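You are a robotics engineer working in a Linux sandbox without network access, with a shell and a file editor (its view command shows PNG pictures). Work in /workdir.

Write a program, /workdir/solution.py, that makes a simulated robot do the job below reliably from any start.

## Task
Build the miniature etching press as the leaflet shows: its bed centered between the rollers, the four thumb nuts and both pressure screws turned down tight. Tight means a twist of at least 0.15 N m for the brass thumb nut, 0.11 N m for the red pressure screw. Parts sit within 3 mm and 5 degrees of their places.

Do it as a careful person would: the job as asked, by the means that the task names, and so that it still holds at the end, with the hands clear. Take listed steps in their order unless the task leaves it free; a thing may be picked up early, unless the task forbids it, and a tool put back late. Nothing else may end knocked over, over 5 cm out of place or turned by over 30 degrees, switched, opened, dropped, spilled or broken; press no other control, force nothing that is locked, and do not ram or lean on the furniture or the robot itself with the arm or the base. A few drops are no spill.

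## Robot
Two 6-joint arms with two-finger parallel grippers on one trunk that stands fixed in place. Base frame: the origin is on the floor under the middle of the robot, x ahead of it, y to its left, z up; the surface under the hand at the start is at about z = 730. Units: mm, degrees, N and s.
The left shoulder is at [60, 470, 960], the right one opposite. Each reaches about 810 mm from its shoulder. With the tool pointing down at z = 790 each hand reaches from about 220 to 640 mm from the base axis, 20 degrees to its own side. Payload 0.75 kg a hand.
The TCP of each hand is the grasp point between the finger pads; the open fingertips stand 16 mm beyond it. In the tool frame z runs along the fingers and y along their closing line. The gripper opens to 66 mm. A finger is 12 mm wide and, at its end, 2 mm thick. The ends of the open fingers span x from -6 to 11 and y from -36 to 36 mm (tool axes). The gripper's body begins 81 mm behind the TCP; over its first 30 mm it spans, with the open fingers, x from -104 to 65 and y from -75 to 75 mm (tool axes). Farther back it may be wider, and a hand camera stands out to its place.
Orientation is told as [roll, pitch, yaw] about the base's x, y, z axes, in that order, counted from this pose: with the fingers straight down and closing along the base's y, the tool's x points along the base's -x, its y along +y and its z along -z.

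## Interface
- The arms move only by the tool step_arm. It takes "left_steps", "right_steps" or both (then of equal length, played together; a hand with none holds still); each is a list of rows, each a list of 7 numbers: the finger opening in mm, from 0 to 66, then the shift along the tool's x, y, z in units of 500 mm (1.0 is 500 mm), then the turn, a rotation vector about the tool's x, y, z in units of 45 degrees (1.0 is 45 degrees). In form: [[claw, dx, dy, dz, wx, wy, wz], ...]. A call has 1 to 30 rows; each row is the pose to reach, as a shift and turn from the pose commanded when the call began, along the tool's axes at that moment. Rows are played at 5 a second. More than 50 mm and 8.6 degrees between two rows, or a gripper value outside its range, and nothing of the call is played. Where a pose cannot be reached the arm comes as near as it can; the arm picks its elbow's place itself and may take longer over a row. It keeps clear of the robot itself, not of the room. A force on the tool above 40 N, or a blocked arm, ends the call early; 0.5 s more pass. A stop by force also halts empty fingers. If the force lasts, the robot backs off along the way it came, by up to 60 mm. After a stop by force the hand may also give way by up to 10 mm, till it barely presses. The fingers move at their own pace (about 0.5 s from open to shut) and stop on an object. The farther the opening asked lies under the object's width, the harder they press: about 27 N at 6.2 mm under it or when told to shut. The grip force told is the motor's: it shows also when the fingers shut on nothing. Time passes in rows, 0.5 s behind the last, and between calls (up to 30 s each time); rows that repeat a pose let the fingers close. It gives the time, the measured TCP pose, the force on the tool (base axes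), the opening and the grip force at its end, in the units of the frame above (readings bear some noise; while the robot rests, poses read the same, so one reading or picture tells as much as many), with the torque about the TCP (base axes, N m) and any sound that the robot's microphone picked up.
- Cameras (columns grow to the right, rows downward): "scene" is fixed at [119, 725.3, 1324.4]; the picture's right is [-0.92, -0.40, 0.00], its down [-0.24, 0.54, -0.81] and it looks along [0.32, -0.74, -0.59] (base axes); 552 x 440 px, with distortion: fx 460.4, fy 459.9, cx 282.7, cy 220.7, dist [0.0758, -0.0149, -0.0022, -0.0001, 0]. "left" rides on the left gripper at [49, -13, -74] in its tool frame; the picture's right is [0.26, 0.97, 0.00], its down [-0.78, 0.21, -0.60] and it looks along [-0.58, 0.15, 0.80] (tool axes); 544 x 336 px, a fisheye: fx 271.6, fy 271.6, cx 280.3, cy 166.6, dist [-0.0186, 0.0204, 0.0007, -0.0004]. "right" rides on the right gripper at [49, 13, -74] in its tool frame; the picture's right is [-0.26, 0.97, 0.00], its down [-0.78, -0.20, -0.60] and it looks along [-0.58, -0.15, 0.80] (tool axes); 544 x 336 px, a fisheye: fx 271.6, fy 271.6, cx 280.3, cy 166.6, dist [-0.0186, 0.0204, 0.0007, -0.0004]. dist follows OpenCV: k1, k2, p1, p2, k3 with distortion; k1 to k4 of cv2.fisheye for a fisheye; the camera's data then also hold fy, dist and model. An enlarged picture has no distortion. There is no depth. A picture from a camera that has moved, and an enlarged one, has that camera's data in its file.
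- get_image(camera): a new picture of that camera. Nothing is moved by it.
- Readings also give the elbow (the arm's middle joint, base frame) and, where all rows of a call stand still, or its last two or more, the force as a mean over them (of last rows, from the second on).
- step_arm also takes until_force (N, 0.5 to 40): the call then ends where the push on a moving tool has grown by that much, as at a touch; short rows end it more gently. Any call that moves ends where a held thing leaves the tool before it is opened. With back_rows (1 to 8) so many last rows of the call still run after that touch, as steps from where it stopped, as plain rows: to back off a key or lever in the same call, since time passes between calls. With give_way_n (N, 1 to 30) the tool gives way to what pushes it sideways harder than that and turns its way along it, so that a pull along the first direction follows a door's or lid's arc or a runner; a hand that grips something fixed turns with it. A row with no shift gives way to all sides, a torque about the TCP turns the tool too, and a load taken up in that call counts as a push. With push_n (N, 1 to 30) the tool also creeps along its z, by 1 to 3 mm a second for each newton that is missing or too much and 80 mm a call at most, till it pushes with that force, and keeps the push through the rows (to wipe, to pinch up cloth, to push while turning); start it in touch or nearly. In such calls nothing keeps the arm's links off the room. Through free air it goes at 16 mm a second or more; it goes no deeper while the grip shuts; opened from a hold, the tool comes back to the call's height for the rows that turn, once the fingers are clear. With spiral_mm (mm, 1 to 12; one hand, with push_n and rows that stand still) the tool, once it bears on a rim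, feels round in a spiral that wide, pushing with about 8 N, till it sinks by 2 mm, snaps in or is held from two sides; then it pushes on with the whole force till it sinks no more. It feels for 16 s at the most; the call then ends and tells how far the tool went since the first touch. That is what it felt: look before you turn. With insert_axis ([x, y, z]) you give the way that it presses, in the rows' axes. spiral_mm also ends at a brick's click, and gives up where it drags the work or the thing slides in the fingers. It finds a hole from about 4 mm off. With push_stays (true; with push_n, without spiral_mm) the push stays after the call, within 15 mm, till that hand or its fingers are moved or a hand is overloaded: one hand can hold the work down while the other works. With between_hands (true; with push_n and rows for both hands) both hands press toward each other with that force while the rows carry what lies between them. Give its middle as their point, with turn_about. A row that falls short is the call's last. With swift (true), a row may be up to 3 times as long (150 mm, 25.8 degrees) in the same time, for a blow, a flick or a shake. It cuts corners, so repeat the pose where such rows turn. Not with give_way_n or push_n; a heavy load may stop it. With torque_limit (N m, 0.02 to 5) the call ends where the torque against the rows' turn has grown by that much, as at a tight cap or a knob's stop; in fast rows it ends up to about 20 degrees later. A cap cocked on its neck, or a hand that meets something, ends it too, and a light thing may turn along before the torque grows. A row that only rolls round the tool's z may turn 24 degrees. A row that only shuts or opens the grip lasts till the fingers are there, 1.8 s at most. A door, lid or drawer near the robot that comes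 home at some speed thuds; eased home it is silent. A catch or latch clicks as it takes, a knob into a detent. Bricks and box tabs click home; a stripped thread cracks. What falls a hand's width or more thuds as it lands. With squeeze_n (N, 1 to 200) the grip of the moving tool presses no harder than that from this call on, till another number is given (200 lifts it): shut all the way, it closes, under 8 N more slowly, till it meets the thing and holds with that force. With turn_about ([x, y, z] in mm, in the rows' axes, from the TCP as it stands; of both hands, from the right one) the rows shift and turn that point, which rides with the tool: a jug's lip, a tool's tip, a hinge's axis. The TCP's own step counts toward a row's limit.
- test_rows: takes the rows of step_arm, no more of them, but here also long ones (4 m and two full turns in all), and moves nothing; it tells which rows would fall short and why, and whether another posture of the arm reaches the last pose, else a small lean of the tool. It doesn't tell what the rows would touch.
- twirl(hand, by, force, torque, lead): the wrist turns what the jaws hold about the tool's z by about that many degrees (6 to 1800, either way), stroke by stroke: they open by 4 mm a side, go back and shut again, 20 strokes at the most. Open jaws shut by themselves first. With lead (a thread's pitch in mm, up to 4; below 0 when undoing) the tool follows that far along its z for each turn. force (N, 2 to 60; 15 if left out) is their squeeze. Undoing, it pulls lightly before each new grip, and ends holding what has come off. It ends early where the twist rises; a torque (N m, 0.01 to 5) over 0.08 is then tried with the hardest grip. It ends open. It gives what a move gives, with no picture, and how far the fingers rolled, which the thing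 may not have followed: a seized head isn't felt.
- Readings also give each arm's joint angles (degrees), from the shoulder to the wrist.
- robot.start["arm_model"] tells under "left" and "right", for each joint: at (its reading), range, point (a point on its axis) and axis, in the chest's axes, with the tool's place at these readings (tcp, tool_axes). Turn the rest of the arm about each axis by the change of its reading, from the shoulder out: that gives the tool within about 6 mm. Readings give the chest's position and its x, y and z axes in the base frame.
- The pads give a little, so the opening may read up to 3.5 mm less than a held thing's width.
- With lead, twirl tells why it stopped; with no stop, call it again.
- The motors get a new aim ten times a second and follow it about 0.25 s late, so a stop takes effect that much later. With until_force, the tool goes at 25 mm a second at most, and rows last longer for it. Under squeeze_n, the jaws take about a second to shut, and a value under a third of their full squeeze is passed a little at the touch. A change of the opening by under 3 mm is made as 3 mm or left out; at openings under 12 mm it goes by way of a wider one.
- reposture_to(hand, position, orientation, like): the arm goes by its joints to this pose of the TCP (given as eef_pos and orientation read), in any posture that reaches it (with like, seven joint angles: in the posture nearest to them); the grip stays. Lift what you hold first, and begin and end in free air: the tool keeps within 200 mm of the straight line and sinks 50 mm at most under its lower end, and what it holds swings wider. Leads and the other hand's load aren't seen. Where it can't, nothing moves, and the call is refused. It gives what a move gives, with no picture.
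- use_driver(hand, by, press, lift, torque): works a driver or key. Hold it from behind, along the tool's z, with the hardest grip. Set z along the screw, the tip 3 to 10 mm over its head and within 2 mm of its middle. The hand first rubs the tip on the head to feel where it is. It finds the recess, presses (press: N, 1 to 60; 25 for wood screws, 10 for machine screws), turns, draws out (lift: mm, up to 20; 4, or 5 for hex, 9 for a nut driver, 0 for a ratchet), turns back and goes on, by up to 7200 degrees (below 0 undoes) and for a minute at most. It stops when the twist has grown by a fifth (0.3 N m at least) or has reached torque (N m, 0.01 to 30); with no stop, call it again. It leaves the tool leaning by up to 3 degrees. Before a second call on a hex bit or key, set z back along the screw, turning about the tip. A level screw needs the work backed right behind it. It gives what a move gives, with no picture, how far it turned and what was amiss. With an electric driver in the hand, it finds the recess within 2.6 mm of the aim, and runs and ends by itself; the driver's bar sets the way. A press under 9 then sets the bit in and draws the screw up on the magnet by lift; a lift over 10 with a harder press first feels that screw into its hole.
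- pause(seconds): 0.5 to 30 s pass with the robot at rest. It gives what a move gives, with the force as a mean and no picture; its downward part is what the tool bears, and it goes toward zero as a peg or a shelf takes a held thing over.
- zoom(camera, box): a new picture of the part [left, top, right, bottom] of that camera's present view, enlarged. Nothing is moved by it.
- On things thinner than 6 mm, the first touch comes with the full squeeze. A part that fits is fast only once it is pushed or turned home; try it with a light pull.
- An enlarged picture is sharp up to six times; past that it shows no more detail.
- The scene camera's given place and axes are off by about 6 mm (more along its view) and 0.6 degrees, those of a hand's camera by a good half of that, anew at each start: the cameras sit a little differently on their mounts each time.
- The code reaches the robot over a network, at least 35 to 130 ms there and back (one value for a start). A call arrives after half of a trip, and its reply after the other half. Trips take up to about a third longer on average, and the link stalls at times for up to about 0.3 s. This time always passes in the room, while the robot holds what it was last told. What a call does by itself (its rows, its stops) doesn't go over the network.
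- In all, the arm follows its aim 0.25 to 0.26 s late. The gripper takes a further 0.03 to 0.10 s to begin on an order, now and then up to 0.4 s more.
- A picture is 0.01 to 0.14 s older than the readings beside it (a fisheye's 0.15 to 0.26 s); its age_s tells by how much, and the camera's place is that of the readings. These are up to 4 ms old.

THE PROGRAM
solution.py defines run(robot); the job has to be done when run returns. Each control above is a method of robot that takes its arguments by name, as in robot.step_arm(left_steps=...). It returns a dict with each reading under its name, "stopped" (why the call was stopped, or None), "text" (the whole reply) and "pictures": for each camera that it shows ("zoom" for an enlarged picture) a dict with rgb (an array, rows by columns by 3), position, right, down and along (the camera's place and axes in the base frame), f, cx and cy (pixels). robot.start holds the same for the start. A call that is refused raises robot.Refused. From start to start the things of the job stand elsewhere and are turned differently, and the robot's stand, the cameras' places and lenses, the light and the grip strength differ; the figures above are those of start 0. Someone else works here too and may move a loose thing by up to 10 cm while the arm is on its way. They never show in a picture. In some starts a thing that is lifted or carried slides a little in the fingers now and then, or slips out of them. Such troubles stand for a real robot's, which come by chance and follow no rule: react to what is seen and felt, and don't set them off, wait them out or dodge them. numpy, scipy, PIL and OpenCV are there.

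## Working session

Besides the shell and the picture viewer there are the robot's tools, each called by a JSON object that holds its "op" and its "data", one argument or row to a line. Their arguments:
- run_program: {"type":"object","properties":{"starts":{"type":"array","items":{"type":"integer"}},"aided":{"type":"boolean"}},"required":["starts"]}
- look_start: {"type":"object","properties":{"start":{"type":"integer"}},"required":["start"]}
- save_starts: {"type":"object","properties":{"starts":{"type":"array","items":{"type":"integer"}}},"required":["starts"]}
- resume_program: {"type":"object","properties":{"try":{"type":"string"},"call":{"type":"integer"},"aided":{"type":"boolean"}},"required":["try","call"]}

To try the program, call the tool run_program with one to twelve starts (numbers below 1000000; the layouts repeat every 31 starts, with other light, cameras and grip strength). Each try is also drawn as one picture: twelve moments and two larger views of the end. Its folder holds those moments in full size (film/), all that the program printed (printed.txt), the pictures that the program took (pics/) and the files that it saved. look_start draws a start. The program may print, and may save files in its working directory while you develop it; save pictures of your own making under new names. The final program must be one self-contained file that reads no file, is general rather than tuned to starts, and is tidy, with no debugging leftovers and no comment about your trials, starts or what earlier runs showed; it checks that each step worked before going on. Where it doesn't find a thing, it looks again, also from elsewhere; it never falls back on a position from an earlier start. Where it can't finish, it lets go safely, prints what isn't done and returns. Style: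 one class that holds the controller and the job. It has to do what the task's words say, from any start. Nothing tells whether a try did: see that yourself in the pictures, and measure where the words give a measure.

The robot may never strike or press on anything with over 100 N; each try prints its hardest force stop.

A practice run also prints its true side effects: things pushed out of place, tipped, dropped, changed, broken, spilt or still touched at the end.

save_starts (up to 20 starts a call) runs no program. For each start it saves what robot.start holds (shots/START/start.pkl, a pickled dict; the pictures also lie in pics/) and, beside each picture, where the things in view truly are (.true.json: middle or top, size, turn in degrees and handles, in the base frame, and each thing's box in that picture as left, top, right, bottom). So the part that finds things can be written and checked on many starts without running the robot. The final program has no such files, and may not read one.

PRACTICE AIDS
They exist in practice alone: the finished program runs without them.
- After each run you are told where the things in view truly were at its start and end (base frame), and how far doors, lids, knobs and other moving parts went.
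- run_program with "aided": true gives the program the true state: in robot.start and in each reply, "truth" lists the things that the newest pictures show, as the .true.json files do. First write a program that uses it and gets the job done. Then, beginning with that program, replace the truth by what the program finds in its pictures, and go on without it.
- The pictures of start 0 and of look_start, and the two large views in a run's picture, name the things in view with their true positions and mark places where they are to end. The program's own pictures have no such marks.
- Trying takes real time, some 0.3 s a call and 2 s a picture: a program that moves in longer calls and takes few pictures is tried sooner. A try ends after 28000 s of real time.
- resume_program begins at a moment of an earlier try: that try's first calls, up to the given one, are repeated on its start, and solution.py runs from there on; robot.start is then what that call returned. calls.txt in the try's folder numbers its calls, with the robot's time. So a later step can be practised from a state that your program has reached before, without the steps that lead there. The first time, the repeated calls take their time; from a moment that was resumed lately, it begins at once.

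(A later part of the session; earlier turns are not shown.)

```bash
cd /workdir; cat src/a_geo.py src/b_shape.py
```

```text
"""Builds the miniature etching press with two soft arms, guided by the hand cameras.

Poses are 4x4 matrices in mm; angles are in degrees.
"""
import re
from functools import lru_cache
from itertools import combinations, product
from types import SimpleNamespace as Record

import cv2
import numpy as np
from scipy.optimize import least_squares
from scipy.spatial import ConvexHull
from scipy.spatial.transform import Rotation

TABLE = 730.


# ---------------------------------------------------------------- poses

def rot(axis, degrees):
    c, s = np.cos(np.radians(degrees)), np.sin(np.radians(degrees))
    i, j = {'x': (1, 2), 'y': (2, 0), 'z': (0, 1)}[axis]
    pose = np.eye(4)
    pose[i, i], pose[i, j], pose[j, i], pose[j, j] = c, -s, s, c
    return pose


def shift(x=0., y=0., z=0.):
    pose = np.eye(4)
    pose[:3, 3] = x, y, z
    return pose


def twist(v):
    """The pose for a shift and a rotation vector."""
    pose = shift(*v[:3])
    pose[:3, :3] = Rotation.from_rotvec(np.array(v[3:], float), degrees=True).as_matrix()
    return pose


def untwist(pose):
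    return np.r_[pose[:3, 3], Rotation.from_matrix(pose[:3, :3]).as_rotvec(degrees=True)]


def inv(pose):
    back = np.eye(4)
    back[:3, :3] = pose[:3, :3].T
    back[:3, 3] = -pose[:3, :3].T @ pose[:3, 3]
    return back


def apply(pose, points):
    return np.asarray(points, float) @ pose[:3, :3].T + pose[:3, 3]


def unit(v):
    v = np.asarray(v, float)
    return v / (np.linalg.norm(v, axis=-1, keepdims=True) + 1e-12)


def norm(v):
    return float(np.linalg.norm(v))


def wrap(angle, period=360.):
    return (angle + period / 2) % period - period / 2


def angle(a, b):
    return float(np.degrees(np.arccos(np.clip(unit(a) @ unit(b), -1, 1))))


def heading(v):
    return float(np.degrees(np.arctan2(v[1], v[0])))


def placed(pose, position):
    """The same orientation at another position."""
    return shift(*(np.asarray(position, float) - pose[:3, 3])) @ pose


def aligned(pose, own, way):
    """The pose, turned about its origin as little as it takes to point its vector `own` along `way`."""
    now = pose[:3, :3] @ own + 1e-8
    return placed(twist([0, 0, 0, *unit(np.cross(now, way)) * angle(now, way)]) @ pose, pose[:3, 3])


def blend(a, b, share):
    return a @ twist(untwist(inv(a) @ b) * share)


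UP = np.array([0., 0., 1.])
DOWN = rot('y', 180)
NUDGES = [twist(.01 * row) for row in np.eye(6)]


# ---------------------------------------------------------------- the arms' links

UPPER_ARM, FOREARM, HAND = np.array([60., 0., 300.]), 300., 199.8
JOINT_LOW, JOINT_HIGH = np.array([-170, -95, 24, -165, 14, -168.]), np.array([170, 69, 170, 165, 120, 168.])


def shoulder(side):
    return np.array([60., 470. * side, 960.])


def forward(side, q):
    return (shift(*shoulder(side)) @ rot('z', -side * q[0]) @ rot('y', q[1]) @ shift(*UPPER_ARM) @ rot('y', q[2])
            @ shift(z=FOREARM) @ rot('z', -side * q[3]) @ rot('y', q[4]) @ rot('z', -side * q[5]) @ shift(z=HAND))


def wrist(side, pose):
    """The wrist as seen from the shoulder."""
    return pose[:3, 3] - HAND * pose[:3, 2] - shoulder(side)


def inverse(side, pose):
    w, upper = wrist(side, pose), norm(UPPER_ARM)
    crook = np.arctan2(UPPER_ARM[0], UPPER_ARM[2])
    bend = np.arccos(np.clip((w @ w - upper ** 2 - FOREARM ** 2) / (2 * upper * FOREARM), -1, 1))
    lean = np.arctan2(np.hypot(w[0], w[1]), w[2]) - np.arctan2(FOREARM * np.sin(bend), upper + FOREARM * np.cos(bend))
    rest = (rot('z', heading(w)) @ rot('y', np.degrees(lean + bend))).T @ pose
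    return np.array([-side * heading(w), np.degrees(lean - crook), np.degrees(bend + crook), -side * heading(rest[:2, 2]),
                     angle(rest[:3, 2], UP), -side * heading([-rest[2, 0], rest[2, 1]])])


def joint_way(side, start, goal):
    return [forward(side, q) for q in np.linspace(inverse(side, start), inverse(side, goal), 13)]


# ---------------------------------------------------------------- shapes made of convex pieces

def piece(corners=None, lines=(), rings=(), rods=()):
    hulls = [] if corners is None else [np.asarray(corners, float)]
    return Record(hulls=hulls, solids=[np.unique(ConvexHull(h).equations.round(5), axis=0) for h in hulls],
                  lines=list(lines), rings=list(rings), rods=list(rods))


def join(*pieces):
    shape = Record(**{key: sum((getattr(p, key) for p in pieces), []) for key in ('hulls', 'solids', 'lines', 'rings', 'rods')})
    shape.corners, shape.samples = np.concatenate(shape.hulls), {}
    shape.radius = np.linalg.norm(shape.corners, axis=1).max()
    return shape


def loft(a, b):
    """The solid between two outlines with matching corners."""
    a, b = np.array(a, float), np.array(b, float)
    return piece(np.r_[a, b], [line for i in range(len(a)) for line in ((a[i], a[i - 1]), (b[i], b[i - 1]), (a[i], b[i]))])


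def prism(outline, y0, y1):
    return loft(*([(x, y, z) for x, z in outline] for y in (y0, y1)))


def block(x0, x1, y0, y1, z0, z1):
    return prism([(x0, z0), (x1, z0), (x1, z1), (x0, z1)], y0, y1)


def circle(centre, axis, radius):
    u = unit(np.cross(axis, [1, .1, .2])) * radius
    return np.array(centre, float), u, np.cross(unit(axis), u)


def ring(centre, radius):
    return piece(rings=[circle(centre, UP, radius)])


def rod(a, b, radius, rims=(0, 1)):
    a, b = np.array(a, float), np.array(b, float)
    _, u, v = circle(a, b - a, radius)
    t = np.arange(16)[:, None] * np.pi / 8
    rim = np.cos(t) * u + np.sin(t) * v
    return piece(np.r_[a + rim, b + rim], rings=[((a, b)[i], u, v) for i in rims], rods=[(a, b, radius)])


def spaced(a, b, step):
    n = int(norm(b - a) / step + .5)
    return a + (b - a) * ((np.arange(n) + .75) / (n + .5))[:, None]


def edges(shape, step, eye=None):
    """Points on a shape's edges, and on the outlines of its rods as seen from eye, with their directions."""
    if step not in shape.samples:
        points = [spaced(a, b, step) for a, b in shape.lines]
        ways = [np.tile(unit(b - a), (len(p), 1)) for p, (a, b) in zip(points, shape.lines)]
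        for centre, u, v in shape.rings:
            n = max(10, int(2 * np.pi * norm(u) / step))
            t = np.arange(n)[:, None] * 2 * np.pi / n
            points.append(centre + np.cos(t) * u + np.sin(t) * v)
            ways.append(unit(np.cos(t) * v - np.sin(t) * u))
        shape.samples[step] = np.concatenate(points), np.concatenate(ways)
    points, ways = ([part] for part in shape.samples[step])
    for a, b, radius in shape.rods if eye is not None else ():
        axis, spine = unit(b - a), spaced(a, b, step)
        out = eye - a - axis * ((eye - a) @ axis)
        c = min(radius / (norm(out) + 1e-9), 1.)
        for s in (-1, 1):
            points.append(spine + radius * (c * unit(out) + s * np.sqrt(1 - c * c) * np.cross(axis, unit(out))))
            ways.append(np.tile(axis, (len(spine), 1)))
    return np.concatenate(points), np.concatenate(ways)


def hides(shape, points, eye, grow):
    """Which of the points the shape, grown by so much, hides from eye (all in its own axes)."""
    hidden = np.zeros(len(points), bool)
    for planes in shape.solids:
        near = points @ planes[:, :3].T + planes[:, 3] - grow
        slope = planes[:, :3] @ eye + planes[:, 3] - grow - near
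        cut = -near / np.where(np.abs(slope) < 1e-9, 1e-9, slope)
        hidden |= np.where(slope < 0, cut, 0).max(1) < np.where(slope >= 0, cut, 1).min(1)
    return hidden


def gap(a, pose_a, b, pose_b, enough=25.):
    """About how much room there is between two shapes; below zero they overlap."""
    room = enough
    for first, second, into in ((a, b, inv(pose_b) @ pose_a), (b, a, inv(pose_a) @ pose_b)):
        points = apply(into, np.r_[first.corners, edges(first, 4.)[0]])
        points = points[((points > second.corners.min(0) - room) & (points < second.corners.max(0) + room)).all(1)]
        for planes in second.solids if len(points) else ():
            room = min(room, (points @ planes[:, :3].T + planes[:, 3]).max(1).min())
    return room


CRADLE, BLOCK_TOP = 25., 22.


def frame_shape():
    pieces = [block(-85, 85, -60, 60, 0, 9.5)]
    for y in (-1, 1):
        pieces.append(block(-10.6, 10.6, y * 36.2, y * 48, 9.5, 17.9))
        for x in (-1, 1):
            pieces += [prism([(x * 10.6, 9.5), (x * 48, 9.5), (x * 40, 82.2), (x * 10.6, 82.2)], y * 36.2, y * 48),
                       rod((x * 30, y * 42, 82.2), (x * 30, y * 42, 103), 2.9, rims=(0,)), ring((x * 30, y * 42, 104), 2.2),
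                       block(x * 62.9, x * 73.6, y * 29.5, y * 35.7, 9.5, 47.2)]
    return join(*pieces, *(block(x * 62.2, x * 74, -29.5, 29.5, 9.5, 43.2) for x in (-1, 1)))


def bearing_shape(half, floor, throat, mouth, flare, up):
    """A flanged U whose mouth points along up * z; floor and flare are heights from its back."""
    back, top = -up * half, up * half
    pieces = []
    for y0, y1, x in ((-9.5, -6.5, 13.9), (6.5, 9.5, 13.9), (-6.5, 6.5, 10.)):
        pieces.append(block(-x, x, y0, y1, back, back + up * floor))
        pieces += [prism([(s * throat, back + up * floor), (s * x, back + up * floor), (s * x, top), (s * mouth, top),
                          (s * throat, back + up * flare)], y0, y1) for s in (-1, 1)]
    return join(*pieces)


def bridge_shape():
    return join(block(-42, 42, -8, 8, -5, 4.9), rod((0, 0, 4.9), (0, 0, 8.1), 6.8), ring((0, 0, 8.1), 2.75),
                ring((0, 0, 8.1), 4.05), *(ring((x, 0, z), 3.43) for x in (-30, 0, 30) for z in (-5, 4.9)))


def nut_shape():
    return join(rod((0, 0, -7), (0, 0, -2), 4.12, rims=(0,)), rod((0, 0, -6.2), (0, 0, -3.7), 6.5), rod((0, 0, -2.1), (0, 0, 6.2), 10.),
                *(ring((0, 0, z), radius) for z, radius in ((7, 9.2), (7, 4.12), (6.2, 3.3), (-6.2, 3.3), (-7, 5.7))))


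def screw_shape():
    return join(rod((0, 0, -22), (0, 0, -6), 3., rims=(0,)), rod((0, 0, -6), (0, 0, 12), 6., rims=(0,)),
                rod((0, 0, 12), (0, 0, 21.1), 13.), ring((0, 0, 22), 12.13))


def roller_shape(wheel, pose=np.eye(4)):
    rods = [(-31, 31, 13., (0, 1)), (31, 53.7, 4.95, (1,)), (-31, -62 if wheel else -53.7, 4.95, (1,))]
    rods += [(-62, -73.8, 21.2, (0, 1))] * wheel
    return join(*(rod(*apply(pose, [(0, start, 0), (0, end, 0)]), radius, rims) for start, end, radius, rims in rods))


def finger_point(x, up, side, opening, outer):
    return np.array([x, side * (opening / 2 + (min(1.6 + .44 * up, 16 + .12 * up) if outer else .05 + .095 * up)), 16 - up])


def finger_outline(up, back, front, side, opening):
    return [finger_point(x, up, side, opening, outer) for x, outer in ((back, 0), (front, 0), (front, 1), (back, 1))]


def tip_shape(opening):
    """The tapering ends of both fingers, in the tool's axes."""
    pieces = []
    for side in (-1, 1):
        a, b = (finger_outline(up, -1.5 - .344 * up, 8.4 + .2 * up, side, opening) for up in (0, 42))
        window = [(finger_point(2.35, 18, side, opening, 0), finger_point(x, 42, side, opening, 0)) for x in (7.25, -6.05)]
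        pieces.append(piece(a + b, [*zip(a, b), *window, (a[0], a[1]), (a[1], a[2])]))
    return join(*pieces)


@lru_cache(None)
def finger_shape(opening):
    levels = (42, -16, 17), (49, -18, 19), (56, -20, 26.5), (66, -23, 28.5), (80, -24, 17), (97, -22, 20)
    return join(tip_shape(opening), *(loft(finger_outline(*low, side, opening), finger_outline(*high, side, opening))
                                      for side in (-1, 1) for low, high in zip(levels, levels[1:])))


@lru_cache(None)
def hand_shape(opening):
    """Fingers, their rail, the wrist, the camera and the housing opposite it."""
    return join(finger_shape(opening), block(-22, 22, -75, 75, -108, -81), block(-28, 28, -32, 32, -200, -108),
                block(40, 65, -23, 23, -94, -68), block(-110, -28, -28, 28, -155, -99))


def rest_shape():
    return join(block(-62, 62, -58, 58, 0, 6), *(block(-55, 55, y - 3, y + 3, 6, 20) for y in (-43, 43)),
                *(block(x - 3.9, x + 3.9, y - 3, y + 3, 20, 26.6) for x in (-43.6, -24.4, 24.4, 43.6) for y in (-43, 43)))


def screw_block_shape():
    return join(block(-50, 50, -18, 18, 0, BLOCK_TOP), *(ring((x, 0, BLOCK_TOP), 3.6) for x in (-26, 26)))


def grasps(point, width, turn=0, tilts=(0,), cost=0., lead=3.4, deep=0., skews=(0,), roll=0):
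    """Tool poses in a thing's axes with the fingertips at a point, closing along its y axis turned by `turn`.

    Fingers that come askew turn the thing square as they shut.
    """
    tools = [shift(*point) @ rot('z', turn) @ rot('x', roll) @ rot('y', tilt) @ DOWN @ rot('z', flip) @ shift(-lead, 0, deep - 16)
             for tilt in tilts for flip in (0, 180)]
    return [Record(tool=rot('z', skew) @ tool, grip=inv(tool), width=width, opening=min(width + (14 if abs(skew) < 30 else 50), 66),
                   skew=skew, cost=cost + abs(skew) / 3) for tool in tools for skew in skews]


def lying(height, axis='x', degrees=0.):
    return shift(z=height) @ rot(axis, degrees)


ALL_ROUND, HALF_TURN = range(0, 360, 10), [np.eye(4), rot('z', 180)]
SPINS, ROLLS = [rot('z', a) for a in range(0, 360, 15)], [rot('y', a) for a in ALL_ROUND]
LEANS, FROM_ABOVE, FROM_BELOW = (0, -10, 10, -20, 20), range(-50, 51, 10), range(130, 231, 10)
BY_THE_ENDS = grasps((0, 0, 6.5), 62, cost=25)

# The sorts of things. area: of its patch of colour in mm^2; middle: of that patch; alike: turns that leave it the same;
# rests: the ways it can lie, the usual one first; grasps: for putting it in place, the first also for turning it down;
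# handles: only for moving it about;
# pinch: how far under its width the fingers shut to spin it; tight: the twist that it needs in N m.
FRAME = Record(name='frame', shape=frame_shape(), colour='blue', tint=.6, merit=.6, count=1, area=(9000, 60000), middle=(0, 0, 30),
               alike=HALF_TURN, rests=[lying(0)], grasps=[], handles=[])
LOWER = Record(name='lower bearing', shape=bearing_shape(8.9, 6.6, 5.4, 7.6, 13.8, 1), colour='brass', tint=.5, merit=.6, count=2,
               area=(150, 1500), middle=(0, 0, 0), alike=HALF_TURN,
               rests=[lying(9), lying(9.5, 'x', 90), lying(14, 'y', 90), lying(9, 'x', 180)],
               grasps=grasps((0, 0, -5.5), 19, 0, (0, -10, 10)),
               handles=grasps((0, 0, -5), 19, 0, ALL_ROUND, skews=LEANS) + grasps((0, 7, 0), 27.8, 90, ALL_ROUND, 1, skews=LEANS))
UPPER = Record(name='upper bearing', shape=bearing_shape(10.9, 9.4, 5.55, 8.65, 16, -1), colour='grey', tint=.3, merit=.6, count=2,
               area=(200, 1700), middle=(0, 0, 0), alike=HALF_TURN,
               rests=[lying(11), lying(9.5, 'x', 90), lying(14, 'y', 90), lying(11, 'x', 180)],
               grasps=grasps((0, 0, 5), 19, 0, (0, -10, 10)),
               handles=grasps((0, 0, 5), 19, 0, ALL_ROUND, skews=LEANS) + grasps((0, 7, 0), 27.8, 90, ALL_ROUND, 1, skews=LEANS))
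BRIDGE = Record(name='bridge', shape=bridge_shape(), colour='blue', tint=.6, merit=.6, count=2, area=(350, 2800), middle=(0, 0, 0),
                alike=HALF_TURN, rests=[lying(5), lying(8, 'x', 90), lying(8, 'x', 180)],
                grasps=grasps((0, 0, -1.5), 16, 0, (0, -10, 10)),
                handles=grasps((0, 0, 0), 16, 0, ALL_ROUND, skews=LEANS) + grasps((20, 0, 0), 16, 0, ALL_ROUND, .5)
                + grasps((0, 0, 0), 16, 0, (-40, -30, 30, 40), skews=(-35, 35, -48, 48))
                + [grasp for x in (-17, 17) for grasp in grasps((x, -1.5, 0), 10, 0, FROM_ABOVE, roll=90)])
NUT = Record(name='thumb nut', shape=nut_shape(), colour='brass', tint=.6, merit=.45, count=4, area=(40, 800), middle=(0, 0, 0),
             alike=SPINS, rests=[lying(7), lying(8.8, 'x', 50), lying(9.7, 'x', 90), lying(7, 'x', 180)],
             grasps=grasps((0, 0, -1), 19.6, lead=1)[:1] + grasps((0, 0, 2), 19.6, 0, (10, 20, 30), 2, 2, 3),
             handles=grasps((0, 0, 2), 19.4, 0, ALL_ROUND, deep=3) + grasps((0, 0, .5), 19.4, 0, FROM_BELOW, 1, deep=2),
             pinch=5.5, tight=.15)
SCREW = Record(name='pressure screw', shape=screw_shape(), colour='red', tint=.5, merit=.45, count=2, area=(150, 1200), middle=(0, 0, 17),
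               alike=SPINS, rests=[lying(28), lying(7.5, 'x', 73), lying(22, 'x', 180)],
               grasps=grasps((0, 0, 13), 25.6, lead=1)[:1] + grasps((0, 0, 16.5), 25.6, 0, (10, 20, 30), 2, 2, 4), pinch=4.3, tight=.11,
               handles=grasps((0, 0, 16.5), 25.4, 0, ALL_ROUND, deep=4.5) + grasps((0, 0, 18.5), 25.4, 0, ALL_ROUND, 3, deep=4)
               + grasps((0, -7, 17), 10, cost=10, roll=90) + grasps((0, 0, 6), 12, 0, FROM_BELOW, 5))
WHEEL = Record(name='handwheel roller', shape=roller_shape(True), colour='red', tint=0., merit=.55, count=1, area=(300, 2200),
               middle=(0, -68, 0), alike=ROLLS, rests=[lying(15.6, 'x', -4.9)], cradle=-34,
               grasps=grasps((0, -4, -4), 26, 90, LEANS), handles=grasps((0, -4, -4), 26, 90, FROM_ABOVE, skews=LEANS) + BY_THE_ENDS)
ROLLER = Record(name='plain roller', shape=roller_shape(False), colour='grey', tint=0., merit=.6, count=1, area=(500, 3500),
                middle=(0, 0, 0), alike=ROLLS + [rot('z', 180) @ roll for roll in ROLLS], rests=[lying(13)], cradle=34,
                grasps=grasps((0, 0, -4), 26, 90, LEANS), handles=grasps((0, 0, -4), 26, 90, FROM_ABOVE, skews=LEANS) + BY_THE_ENDS)
BED = Record(name='bed', shape=join(block(-95, 95, -29, 29, -4, 4)), colour='orange', tint=.6, merit=.55, count=1, area=(5000, 16000),
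             middle=(0, 0, 0), alike=HALF_TURN, rests=[lying(4)],
             grasps=grasps((53, 0, -1), 58, 0, (10, 20)) + grasps((85, 0, -1), 58, 0, (0, -10, 10, 20), 3),
             handles=[grasp for x in (0, 30, 55, 85) for grasp in grasps((x, 0, -1), 58, 0, FROM_ABOVE, x * x / 2000)])
REST = Record(name='roller rest', shape=rest_shape(), colour='wood', tint=.4, merit=.5, count=1, area=(2500, 20000), middle=(0, 0, 0),
              alike=HALF_TURN, rests=HALF_TURN, grasps=grasps((0, 43, 12), 6, 0, FROM_ABOVE), handles=[])
BLOCK = Record(name='screw block', shape=screw_block_shape(), colour='wood', tint=.5, merit=.55, count=1, area=(900, 7000),
               middle=(0, 0, 15), alike=HALF_TURN, rests=[lying(0)], grasps=[], handles=[])
ROLLERS = WHEEL, ROLLER
KINDS = FRAME, BED, BRIDGE, LOWER, UPPER, NUT, SCREW, WHEEL, ROLLER, BLOCK, REST


def seats(kind, places, height, entry, drop=0., slack=(2.4, 2.4, 2.4)):
    """Places in the frame's axes. A part first meets the frame at the height `entry`, is lowered till `drop` above its
    place, and counts as seated when seen within `slack` of it."""
    return [Record(kind=kind, pose=shift(x, y, height), entry=entry - height, drop=drop, slack=slack) for x, y in places]


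MIDDLE, SIDES, STUDS = [(0, 0)], [(0, -42), (0, 42)], [(30, 42), (-30, 42), (30, -42), (-30, -42)]
LAID = (seats(LOWER, SIDES, 26.9, 91.2) + seats(WHEEL, MIDDLE, 29.6, 49) + seats(BED, MIDDLE, 47.2, 51.3, slack=(1.8, 2.4, 2.4))
        + seats(ROLLER, MIDDLE, 64.2, 66, 1, (3, 1.5, 7)) + seats(UPPER, SIDES, 67.6, 93.2, 12) + seats(BRIDGE, SIDES, 87.2, 109))
BED_SEAT, ROLLER_SEAT, FIRST_UPPER = LAID[3:6]
ROLLER_TOP = TABLE + 77.2
SCREWED = seats(NUT, STUDS, 99.1, 111, 7, (3, 3, 4)) + seats(SCREW, SIDES, 101, 117.2, 6.5, (3, 3, 5.3))
HOLES = seats(SCREW, [(-26, 0), (26, 0)], 28, 44, 1)
TOPPLING = {BRIDGE.name: [lying(9.1, 'x', 42), lying(10.4, 'x', 128)], SCREW.name: [lying(16.5, 'x', 100)]}
PRESSES = grasps((0, 0, 10.9), 0, 0, (0, -10, 10)) + grasps((0, 0, 10.9), 0, 90, (0, -10, 10))
DECKS = {BED.name: 8., REST.name: 6., BLOCK.name: BLOCK_TOP}
PLATFORM = join(block(-100, 185, -700, 700, 600, 843))


def a_thing(kind, pose, host=None):
    """A thing on the table, or one that rides on a host and has its pose given in the host's axes."""
    return Record(kind=kind, shape=kind.shape, pose=host.pose @ pose if host else pose, host=host, seat=pose if host else None, done=False)


def laden(rollers):
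    """The shape of the rest with these rollers on it."""
    return join(REST.shape, *(roller_shape(roller.kind is WHEEL, roller.seat) for roller in rollers))


def seat_on_rest(rest, roller):
    """A roller's pose on the rest, from theirs in a camera's axes.

    Its bevels make it look a hundredth farther off than it is, and across both rails it can lie no lower than in a cradle.
    """
    seat = inv(rest) @ placed(roller, .99 * roller[:3, 3])
    across = abs(seat[0, 3]) < 55 and 54 * abs(seat[1, 1]) - abs(seat[1, 3]) > 40
    sight = (inv(rest) - seat)[:3, 3]
    return shift(*sight * across * max(CRADLE - seat[2, 3], 0) / sight[2]) @ seat


def overhang(deck, point):
    """How far outside the outline of a flat thing a point is, seen from above."""
    return (np.abs(apply(inv(deck.pose), point)) - deck.kind.shape.corners.max(0))[:2].max()


def is_movable(thing):
    return bool(thing.kind.handles) and not thing.host


def can_tumble(kind):
    return len(kind.rests) > 2


def home_side(kind):
    """The side whose arm usually handles that kind."""
    return 1 if kind in (LOWER, UPPER, BRIDGE, BED) else -1


def wrist_reach(frame, seat, side):
    """How far from its shoulder the wrist of an upright hand is over a seat."""
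    return norm(apply(frame @ seat.pose, [0, 0, seat.entry + HAND + 15]) - shoulder(side))


def nearest_alike(kind, pose, other):
    """Of the poses that put a thing just where `pose` does, the one turned most like `other`."""
    if kind.alike is SPINS:
        return aligned(placed(other, pose[:3, 3]), UP, pose[:3, 2])
    if kind in ROLLERS:
        way = pose[:3, 1] * (np.sign(pose[:3, 1] @ other[:3, 1]) if kind is ROLLER else 1)
        return aligned(placed(other, pose[:3, 3]), [0, 1, 0], way)
    return max((pose @ turn for turn in kind.alike), key=lambda p: np.trace(p[:3, :3].T @ other[:3, :3]))


def difference(kind, pose, other):
    """How far apart two poses of a thing are, in mm and degrees."""
    way = untwist(inv(nearest_alike(kind, pose, other)) @ other)
    return norm(way[:3]), norm(way[3:])


def is_home(pose, seat):
    """Whether a part with this pose in the frame's axes is in its place; the plain roller has to be so at both ends."""
    off = np.abs((pose - seat.pose)[:3, 3])
    if seat.kind is ROLLER:
        off[0] += 42 * abs(pose[0, 1])
    return np.linalg.norm(off / seat.slack, 4) < 1 and difference(seat.kind, pose, seat.pose)[1] < 3.5
```

```bash
cd /workdir; cat src/c_vis.py src/d_core.py
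```

```text
# ---------------------------------------------------------------- pictures (points are in the camera's axes)

def make_view(picture):
    told = shift(*picture['position'])
    told[:3, :3] = Rotation.from_matrix(np.array([picture[k] for k in ('right', 'down', 'along')]).T).as_matrix()
    rgb = np.ascontiguousarray(picture['rgb'])
    r, g, b = np.moveaxis(np.log(cv2.GaussianBlur(rgb.astype(np.float32), (0, 0), .8) + 14), 2, 0)
    return Record(rgb=rgb, told=told, size=np.array(rgb.shape[1::-1]), tone=np.dstack([(r + g + b) / 3, 1.2 * (r - g), .9 * (b - g)]),
                  f=np.array([picture['f'], picture.get('fy', picture['f'])]), centre=np.array([picture['cx'], picture['cy']]),
                  fisheye=np.r_[picture['dist'][::-1], 1] if picture.get('model') == 'fisheye' else None, responses={})


def project(view, points):
    p = np.atleast_2d(points)
    if view.fisheye is None:
        return p[:, :2] / np.maximum(p[:, 2:], 1.) * view.f + view.centre
    r = np.hypot(p[:, 0], p[:, 1]) + 1e-9
    t = np.arctan2(r, p[:, 2])
    return p[:, :2] * (t * np.polyval(view.fisheye, t * t) / r)[:, None] * view.f + view.centre


def rays(view, pixels):
    xy = (np.atleast_2d(pixels) - view.centre) / view.f
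    if view.fisheye is None:
        return unit(np.c_[xy, np.ones(len(xy))])
    t = bent = np.linalg.norm(xy, axis=1, keepdims=True) + 1e-9
    for _ in range(5):
        t = bent / np.polyval(view.fisheye, t * t)
    return np.c_[xy / bent * np.sin(t), np.cos(t)]


def inside(view, pixels, margin=3):
    return ((pixels >= margin) & (pixels <= view.size - 1 - margin)).all(-1)


def visible(view, shape, pose, blockers, spacing=6.):
    """The edge points that the picture should show, their directions, and what share they are of the unhindered view."""
    eye = inv(pose)[:3, 3]
    step = float(2 ** (np.round(2 * np.log2(spacing * norm(pose[:3, 3]) / view.f[0])) / 2))
    points, ways = edges(shape, step, eye)
    facing = (np.abs((ways * unit(eye - points)).sum(1)) < .97) & ~hides(shape, points, eye, -.12)
    seen = apply(pose, points)
    keep = facing & inside(view, project(view, seen)) & (seen[:, 2] > 15)
    for other, place, grow in blockers:
        back = inv(place)
        keep[keep] = ~hides(other, apply(back, seen[keep]), back[:3, 3], grow)
    return points[keep], ways[keep], keep.sum() / (facing.sum() + 1)


def normals_at(view, pose, points, ways):
    pixels = project(view, apply(pose, points))
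    along = unit(project(view, apply(pose, points + .2 * ways)) - pixels)
    return pixels, np.c_[-along[:, 1], along[:, 0]]


def match(view, pixels, normals, reach):
    """For each edge point: how far along its normal the likeliest colour step lies, and how clear that step is."""
    offsets = np.arange(-np.ceil(reach) - 2, np.ceil(reach) + 2.1)
    profile = 0
    for side in (-1.5, 0, 1.5):
        at = (pixels[:, None] + normals[:, None] * offsets[:, None] + side * normals[:, None, ::-1] * [1, -1]).astype(np.float32)
        profile = profile + cv2.remap(view.tone, at[..., 0], at[..., 1], cv2.INTER_LINEAR, borderMode=cv2.BORDER_REPLICATE) / 3
    slope = np.linalg.norm(profile[:, 2:] - profile[:, :-2], axis=2) / 2
    left, mid, right = slope[:, :-2], slope[:, 1:-1], slope[:, 2:]
    peak = (mid >= left) & (mid > right) & (mid > .012)
    offset = np.where(peak, offsets[2:-2] + .5 * (left - right) / np.minimum(left - 2 * mid + right, -1e-9), 0)
    trust = peak * np.minimum(mid / .07, 1) * (1 + np.minimum(mid, .3))
    best = np.argmax(trust / (1 + (offset / (.4 * reach)) ** 2), axis=1)
    return offset[np.arange(len(best)), best], trust[np.arange(len(best)), best]


def stiffness(slack, pose=np.eye(4)):
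    """The weight of a prior, in the axes of a thing at pose, that is off by slack (shifts, then turns) in outer axes."""
    axes = np.kron(np.eye(2), pose[:3, :3])
    return axes.T @ np.diag(1 / np.array(slack, float) ** 2) @ axes


def fit(view, shape, pose, blockers, stiff, reaches, prior=None):
    """Refines a pose on the picture's edges, looking as many pixels to either side as reaches gives for each round."""
    prior, information = pose if prior is None else prior, stiff
    for turn, reach in enumerate(reaches):
        if turn % 2 == 0:
            points, ways, whole = visible(view, shape, pose, blockers)
        if len(points) < 12:
            return Record(pose=pose, score=0., points=points, whole=whole, information=information)
        pixels, normals = normals_at(view, pose, points, ways)
        offset, trust = match(view, pixels, normals, reach)
        goal = (pixels * normals).sum(1) + offset
        for _ in range(3):
            place, *nudged = ((project(view, apply(pose @ n, points)) * normals).sum(1) for n in [np.eye(4), *NUDGES])
            jacobian = (np.array(nudged) - place).T / .01
            weight = .3 * trust / (1 + ((goal - place) / (.35 * reach)) ** 2) ** 2 * (2 / reach) ** 2
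            information = jacobian.T @ (weight[:, None] * jacobian) + stiff
            pull = jacobian.T @ (weight * (goal - place)) - stiff @ untwist(inv(prior) @ pose)
            pose = pose @ twist(np.linalg.solve(information, pull))
    offset, trust = match(view, *normals_at(view, pose, points, ways), 3)
    score = float(np.mean(np.minimum(trust * 2, 1) * np.exp(-(offset / 2) ** 2)))
    return Record(pose=pose, score=score, points=points, whole=whole, information=information)


def polish(view, shape, found, blockers, stiff, enough=.8):
    """Tries to better a middling fit by starting anew from poses around it."""
    turn = min(160 / shape.radius, 8)
    for _ in range(3):
        if found.score > enough or not len(found.points):
            break
        centre = shift(*found.points.mean(0))
        fits = [fit(view, shape, found.pose @ centre @ twist(sign * size * row) @ inv(centre), blockers, stiff, (*reaches, 5, 3, 2, 2))
                for row in np.diag([3, 3, 3, turn, turn, turn]) for sign in (-1, 1) for size, reaches in ((1, (12, 8)), (.6, ()))]
        best = max(fits, key=lambda other: other.score)
        if best.score < found.score + .02:
            break
        found = best
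    return found


def slopes(view):
    """The products of the colours' gradients at each pixel, and how clear an edge they make."""
    gx, gy = (cv2.Sobel(view.tone, cv2.CV_32F, *d, scale=1 / 8) for d in ((1, 0), (0, 1)))
    xx, xy, yy = (gx * gx).sum(2), (gx * gy).sum(2), (gy * gy).sum(2)
    return xx, xy, yy, np.clip((np.sqrt(xx + yy) - .012) / .05, 0, 1)


def responses(view, blur):
    """For eight edge directions: how near each pixel lies to such an edge."""
    if blur not in view.responses:
        xx, xy, yy, strength = slopes(view)
        maps = []
        for k in range(8):
            c, s = np.cos(k * np.pi / 8), np.sin(k * np.pi / 8)
            layer = (strength * ((c * c * xx + 2 * c * s * xy + s * s * yy) / (xx + yy + 1e-9)) ** 6).astype(np.float32)
            maps.append(cv2.GaussianBlur(cv2.dilate(layer, np.ones((blur | 1,) * 2, np.uint8)), (0, 0), .6 * blur))
        view.responses[blur] = np.array(maps)
    return view.responses[blur]


def search(view, shape, poses, blockers, radius, blur=5, keep=3):
    """The best of the poses, each shifted across the line of sight by up to radius pixels."""
    maps = np.pad(responses(view, blur), ((0, 0), (radius, radius), (radius, radius)))
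    stride = max(1, blur * 3 // 4)
    grid = np.arange(-(radius // stride), radius // stride + 1) * stride
    found = []
    for pose in poses:
        points, ways, _ = visible(view, shape, pose, blockers, spacing=10.)
        if len(points) < 10:
            continue
        pixels, normals = normals_at(view, pose, points, ways)
        way = np.round(np.arctan2(normals[:, 1], normals[:, 0]) * 8 / np.pi).astype(int) % 8
        u, v = (np.round(pixels).astype(int) + radius).T
        score = maps[way[:, None, None], v[:, None, None] + grid[:, None], u[:, None, None] + grid].mean(0)
        dv, du = np.unravel_index(score.argmax(), score.shape)
        a, b = rays(view, [pixels.mean(0), pixels.mean(0) + [grid[du], grid[dv]]])
        found.append((score.max(), shift(*(b - a) * np.linalg.norm(apply(pose, points), axis=1).mean()) @ pose))
    return [pose for _, pose in sorted(found, key=lambda f: -f[0])[:keep]]


def colours(view, table):
    """A mask for each colour of the job, told from the table's own colour in this camera."""
    red, blue = view.tone[..., 1] - table[0], view.tone[..., 2] - table[1]
    glare = (view.tone[..., 0] > 5.25) & (red > .06) & (red < .3) & (blue < 0)
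    return {'table': (np.hypot(red, blue) < .065) & (view.tone[..., 0] > 3.9),
            'blue': (red < -.12) & (blue > .1),
            'brass': (blue < -.17) & (blue < -.85 * red) | glare,
            'wood': (red > .17) & (blue < -.3 * red) & (blue > -.85 * red) | glare,
            'orange': (red > .33) & (red < .85) & (blue > -.4 * red),
            'red': (red > .75) & (blue > -.3 * red),
            'grey': (np.hypot(red - .11, blue - .07) < .075) & (red + blue > .08)}


def pixels_of(view, pose, points):
    u, v = np.clip(project(view, apply(pose, points)).round(), 0, view.size - 1).astype(int).T
    return v, u


def share_on(mask, view, pose, points):
    """The share of a shape's points that fall on the mask."""
    return mask[pixels_of(view, pose, points)].sum() / (len(points) + 1e-9)


def explained(view, shape, found):
    """The share of the picture's edges within a fit's outline that the fit accounts for."""
    strength, dots = slopes(view)[3], np.zeros(view.size[::-1], bool)
    dots[pixels_of(view, found.pose, found.points)] = True
    return strength[grown(dots, 4)].sum() / (strength[grown(silhouette(view, shape, found.pose), 4)].sum() + 1)


def ground_points(view, camera, height=TABLE):
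    """Where each pixel's ray meets the level at that height."""
    v, u = np.mgrid[:view.size[1], :view.size[0]]
    ways = rays(view, np.c_[u.ravel(), v.ravel()]) @ camera[:3, :3].T
    points = camera[:3, 3] + ways * ((height - camera[2, 3]) / np.minimum(ways[:, 2:], -.05))
    return points.reshape(*u.shape, 3)


def silhouette(view, shape, pose):
    mask = np.zeros(view.size[::-1], np.uint8)
    for corners in shape.hulls:
        points = apply(pose, corners)
        if points[:, 2].min() > 5:
            cv2.fillConvexPoly(mask, cv2.convexHull(project(view, points).round().astype(np.int32)), 1)
    return mask > 0


def grown(mask, pixels):
    return cv2.dilate(mask.astype(np.uint8), cv2.getStructuringElement(cv2.MORPH_ELLIPSE, (2 * pixels + 1,) * 2)) > 0


# ---------------------------------------------------------------- the robot and the job

EYES = {'left': twist([48.8, -13.3, -73.8, -31.1, -24., 72.45]), 'right': twist([48.5, 11.7, -74.4, -25.6, -33.4, 100.8])}
DROOP = np.array([0, .5, .3, 0, .6, 0])
DROOP_LIMITS = (-1, -.3, -1, -2, -1.2, -2), (1, 1.6, 2, 2, 1.6, 2)
REACH, EASY = 594., 574.
LOW, CLEAR = TABLE + 45., TABLE + 150.
TOW_END = 312.
STROKE = 300.
CELL, MAP_CORNER, MAP_SIZE = 4., np.array([120., -600.]), (180, 300)


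def cells_of(points):
    return ((points[..., :2] - MAP_CORNER) / CELL).astype(int)


class PressBuilder:
    """The controller for both arms, and the job."""

    def __init__(self, robot):
        self.robot, self.reading = robot, robot.start
        self.left, self.right = self.arms = [
            Record(name=name, side=side, slots=slots, eye=EYES[name], opening=66., held=None, grip=None, balks=0,
                   span=0., goal=None, droop=DROOP, command=None, lens=make_view(robot.start['pictures'][name]), table=None)
            for name, side, slots in (('left', 1, slice(0, 6)), ('right', -1, slice(6, 12)))]
        # What the joints' readings are off by, for both arms, then the frame's x, y and turn.
        self.belief = np.zeros(15)
        self.doubt = np.diag(np.r_[[2, 2, 2, 3.5, 3.5, 3.5] * 2, 50, 50, 20] ** 2)
        self.things, self.frame, self.middle, self.last_places = [], a_thing(FRAME, shift(z=TABLE)), None, {}
        self.bare, self.rest_drawn, self.failed_grasps = np.zeros(MAP_SIZE, bool), False, []
        for arm in self.arms:
            arm.command = forward(arm.side, self.read_joints(arm) - DROOP)

    # ------------------------------------------------------------ readings and motion

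    def call(self, control, **arguments):
        reply = getattr(self.robot, control)(**arguments)
        if 'left_eef_pos' in reply:
            for arm in self.arms:
                key = arm.name + '_joint angles'
                moved = np.abs(np.subtract(reply[key], self.reading[key])).max()
                self.doubt[arm.slots, arm.slots] += np.eye(6) * min(.002 * moved, .1)
            self.reading = reply
        return reply

    def read_joints(self, arm):
        pose = shift(*self.reading[arm.name + '_eef_pos'])
        pose[:3, :3] = Rotation.from_euler('xyz', self.reading[arm.name + '_orientation'], degrees=True).as_matrix()
        return inverse(arm.side, pose @ DOWN)

    def tool(self, arm):
        """Where the tool truly is."""
        return forward(arm.side, self.read_joints(arm) + self.belief[arm.slots])

    def camera(self, arm):
        return self.tool(arm) @ arm.eye

    def width(self, arm):
        return self.reading[arm.name + '_gripper_width']

    def reaches(self, arm, pose, limit=REACH):
        joints = inverse(arm.side, pose) - self.belief[arm.slots]
        return norm(wrist(arm.side, pose)) < limit and (joints > JOINT_LOW).all() and (joints < JOINT_HIGH).all()

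    def drawn_in(self, arm, pose):
        """The pose, righted and moved level toward the shoulder as far as it takes to be in reach."""
        for _ in range(4):
            joints = inverse(arm.side, pose)
            bent = joints[4] - self.belief[arm.slots][4] - JOINT_HIGH[4] - 1
            if bent > 0:
                pose = placed(forward(arm.side, joints - bent * np.eye(6)[4]), pose[:3, 3])
            x, y, z = wrist(arm.side, pose)
            over = np.hypot(x, y) - np.sqrt((REACH + 2) ** 2 - z * z)
            pose = shift(*unit([-x, -y]) * max(over, 0)) @ pose
        return pose

    def aim(self, arm, pose, droop=None):
        """The command that brings the tool to this true pose."""
        return forward(arm.side, inverse(arm.side, pose) - self.belief[arm.slots] - (arm.droop if droop is None else droop))

    def learn_droop(self, arm, share=1.):
        """Learns how the joints lag behind their command; more than the limits would come from a touch."""
        lag = self.read_joints(arm) - inverse(arm.side, arm.command)
        arm.droop = np.clip(arm.droop + share * (lag - arm.droop), *DROOP_LIMITS)

    def follow(self, arm, command, reply):
        """Keeps track of the command; after a move that ended early the robot holds the pose that it has reached."""
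        arm.command, shortfalls = command, re.findall(r'short by ([\d.]+) mm', reply['text'])
        if reply['stopped'] or shortfalls and float(shortfalls[-1]) > 8:
            arm.command, arm.droop = forward(arm.side, self.read_joints(arm) - DROOP), DROOP
        if reply['stopped'] or shortfalls:
            raise RuntimeError(reply['stopped'] or 'a pose was out of reach')

    def play(self, arm, commands, **options):
        """Sends one row for each command."""
        for first in range(0, len(commands), 20):
            chunk = commands[first:first + 20]
            rows = [[float(arm.opening), *(untwist(inv(arm.command) @ c) / [500, 500, 500, 45, 45, 45]).tolist()] for c in chunk]
            self.follow(arm, chunk[-1], self.call('step_arm', **{arm.name + '_steps': rows}, **options))

    def glide(self, arm, poses, pace=12., rest=1, **options):
        """Moves along straight lines through true poses, by `pace` mm a row."""
        commands = [arm.command]
        for goal in (self.aim(arm, pose) for pose in poses):
            start = commands[-1]
            way = untwist(inv(start) @ goal)
            count = int(max(norm(way[:3]) / pace, norm(way[3:]) / 6)) + 1
            commands += [blend(start, goal, (k + 1) / count) for k in range(count)]
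        self.play(arm, commands[1:] + commands[-1:] * rest, **options)

    def reposture(self, arm, pose):
        """Goes to a true pose by the joints; this also makes the commanded pose known again."""
        command = self.aim(arm, pose)
        try:
            reply = self.call('reposture_to', hand=arm.name, position=command[:3, 3].tolist(),
                              orientation=Rotation.from_matrix((command @ DOWN)[:3, :3]).as_euler('xyz', degrees=True).tolist(),
                              like=np.insert(inverse(arm.side, command), 2, 0).tolist())
        except self.robot.Refused:
            self.glide(arm, joint_way(arm.side, self.tool(arm), pose)[1:], 30)
        else:
            self.follow(arm, command, reply)

    def lowest(self, arm, pose):
        points = np.r_[hand_shape(66).corners, apply(arm.grip, arm.held.kind.shape.corners) if arm.held else np.zeros((0, 3))]
        return apply(pose, points)[:, 2].min()

    def travel(self, arm, pose):
        other = self.right if arm is self.left else self.left
        if self.tool(other)[1, 3] * other.side < 380:
            self.park(other)
        self.swing(arm, pose)

    def at_level(self, arm, pose, level):
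        return self.drawn_in(arm, shift(z=level - self.lowest(arm, pose)) @ pose)

    def climb(self, arm, pose):
        """Takes the empty hand so high that it can swing over to a pose, and gives where that swing ends."""
        ends = [self.tool(arm), pose]
        for extra in range(0, 100, 10):
            start, goal = (self.at_level(arm, end, max(CLEAR + extra, self.lowest(arm, end))) for end in ends)
            if min(self.lowest(arm, tool) for tool in joint_way(arm.side, start, goal)) > CLEAR - 8:
                break
        if start[2, 3] > ends[0][2, 3] + 8:
            self.glide(arm, [self.drawn_in(arm, placed(ends[0], [*ends[0][:2, 3], start[2, 3]]))], 30, 0)
        return goal

    def least_level(self, arm, pose):
        """How high the hand and its load have to be at this pose to pass well clear of everything."""
        obstacles = [(thing.kind.shape, thing.pose) for thing in self.things if thing is not arm.held] + [(PLATFORM, np.eye(4))]
        for level in np.arange(LOW, CLEAR, 12):
            tool = self.at_level(arm, pose, level)
            pairs = product([(hand_shape(66), tool), (arm.held.kind.shape, tool @ arm.grip)], obstacles)
            if self.reaches(arm, tool, REACH + 3) and all(gap(*body, *obstacle, 31) > 30 for body, obstacle in pairs):
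                return level
        return CLEAR

    def carry(self, arm, pose):
        """Takes the held part over a pose slowly and no higher than need be, so that it isn't thrown if it slips."""
        way = joint_way(arm.side, self.tool(arm), pose)
        levels = [self.least_level(arm, tool) for tool in way]
        way = [self.at_level(arm, tool, max(levels[max(k - 1, 0):k + 2])) for k, tool in enumerate(way)]
        self.glide(arm, way, rest=0)
        return way[-1]

    def swing(self, arm, pose):
        """Goes up, across and down to a pose."""
        arm.droop = DROOP
        self.reposture(arm, self.carry(arm, pose) if arm.held else self.climb(arm, pose))
        self.glide(arm, [pose], 25)

    def park(self, arm):
        self.swing(arm, shift(330, 450 * arm.side, TABLE + 230) @ DOWN)

    def set_opening(self, arm, opening, **options):
        arm.opening = opening
        self.play(arm, [arm.command], **options)

    def hop(self, arm, pose, rise=30., share=1.):
        """Comes down on a pose from above, always the same way, so that the joints' friction repeats and can be learnt."""
        out = unit([*wrist(arm.side, pose)[:2], 0])
        above = self.drawn_in(arm, shift(z=rise) @ pose)
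        aside = shift(*(15 * UP + 8 * np.cross(UP, out) - 12 * out)) @ above
        if not self.is_free(arm, aside, self.width(arm), arm.held):
            aside = shift(z=15) @ above
        self.glide(arm, [above, self.drawn_in(arm, aside), above, pose], 8)
        self.learn_droop(arm, share)

    def sink(self, arm, depth, press=5.):
        """Goes straight down by depth, asking for at most `press` mm more; returns how far short it stays."""
        level, asked, short = self.tool(arm)[2, 3] - depth, 0., depth
        while short > .6 and asked < depth + press - .5 and asked - (depth - short) < press + 2:
            step = min(max(short, 1.5), depth + press - asked, 15)
            count = int(step / 3) + 1
            self.play(arm, [shift(z=-step * (k + 1) / count) @ arm.command for k in range(count)])
            asked, short = asked + step, self.tool(arm)[2, 3] - level
        return short

    def rising_droop(self, arm):
        """By how much the joints lag behind their command while the hand goes up."""
        return np.array([0, norm(wrist(arm.side, self.tool(arm))) / 235, .95, 0, -.1, 0])

    def relax(self, arm):
        """Commands the pose that the hand has, so that it no longer strains against what it touches."""
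        self.play(arm, [self.aim(arm, self.tool(arm), (DROOP + self.rising_droop(arm)) / 2)])

    def rise(self, arm, height, way=UP):
        """Goes straight up; the first row takes up the joints' friction, which would else swing the fingers inward."""
        here, droop = self.tool(arm), self.rising_droop(arm)
        commands = [self.aim(arm, self.drawn_in(arm, shift(*z * way) @ here), droop)
                    for z in np.r_[0, 3, 7, np.arange(12, height, 10), height] if z <= height]
        self.play(arm, [blend(arm.command, commands[0], .5), *commands])
```

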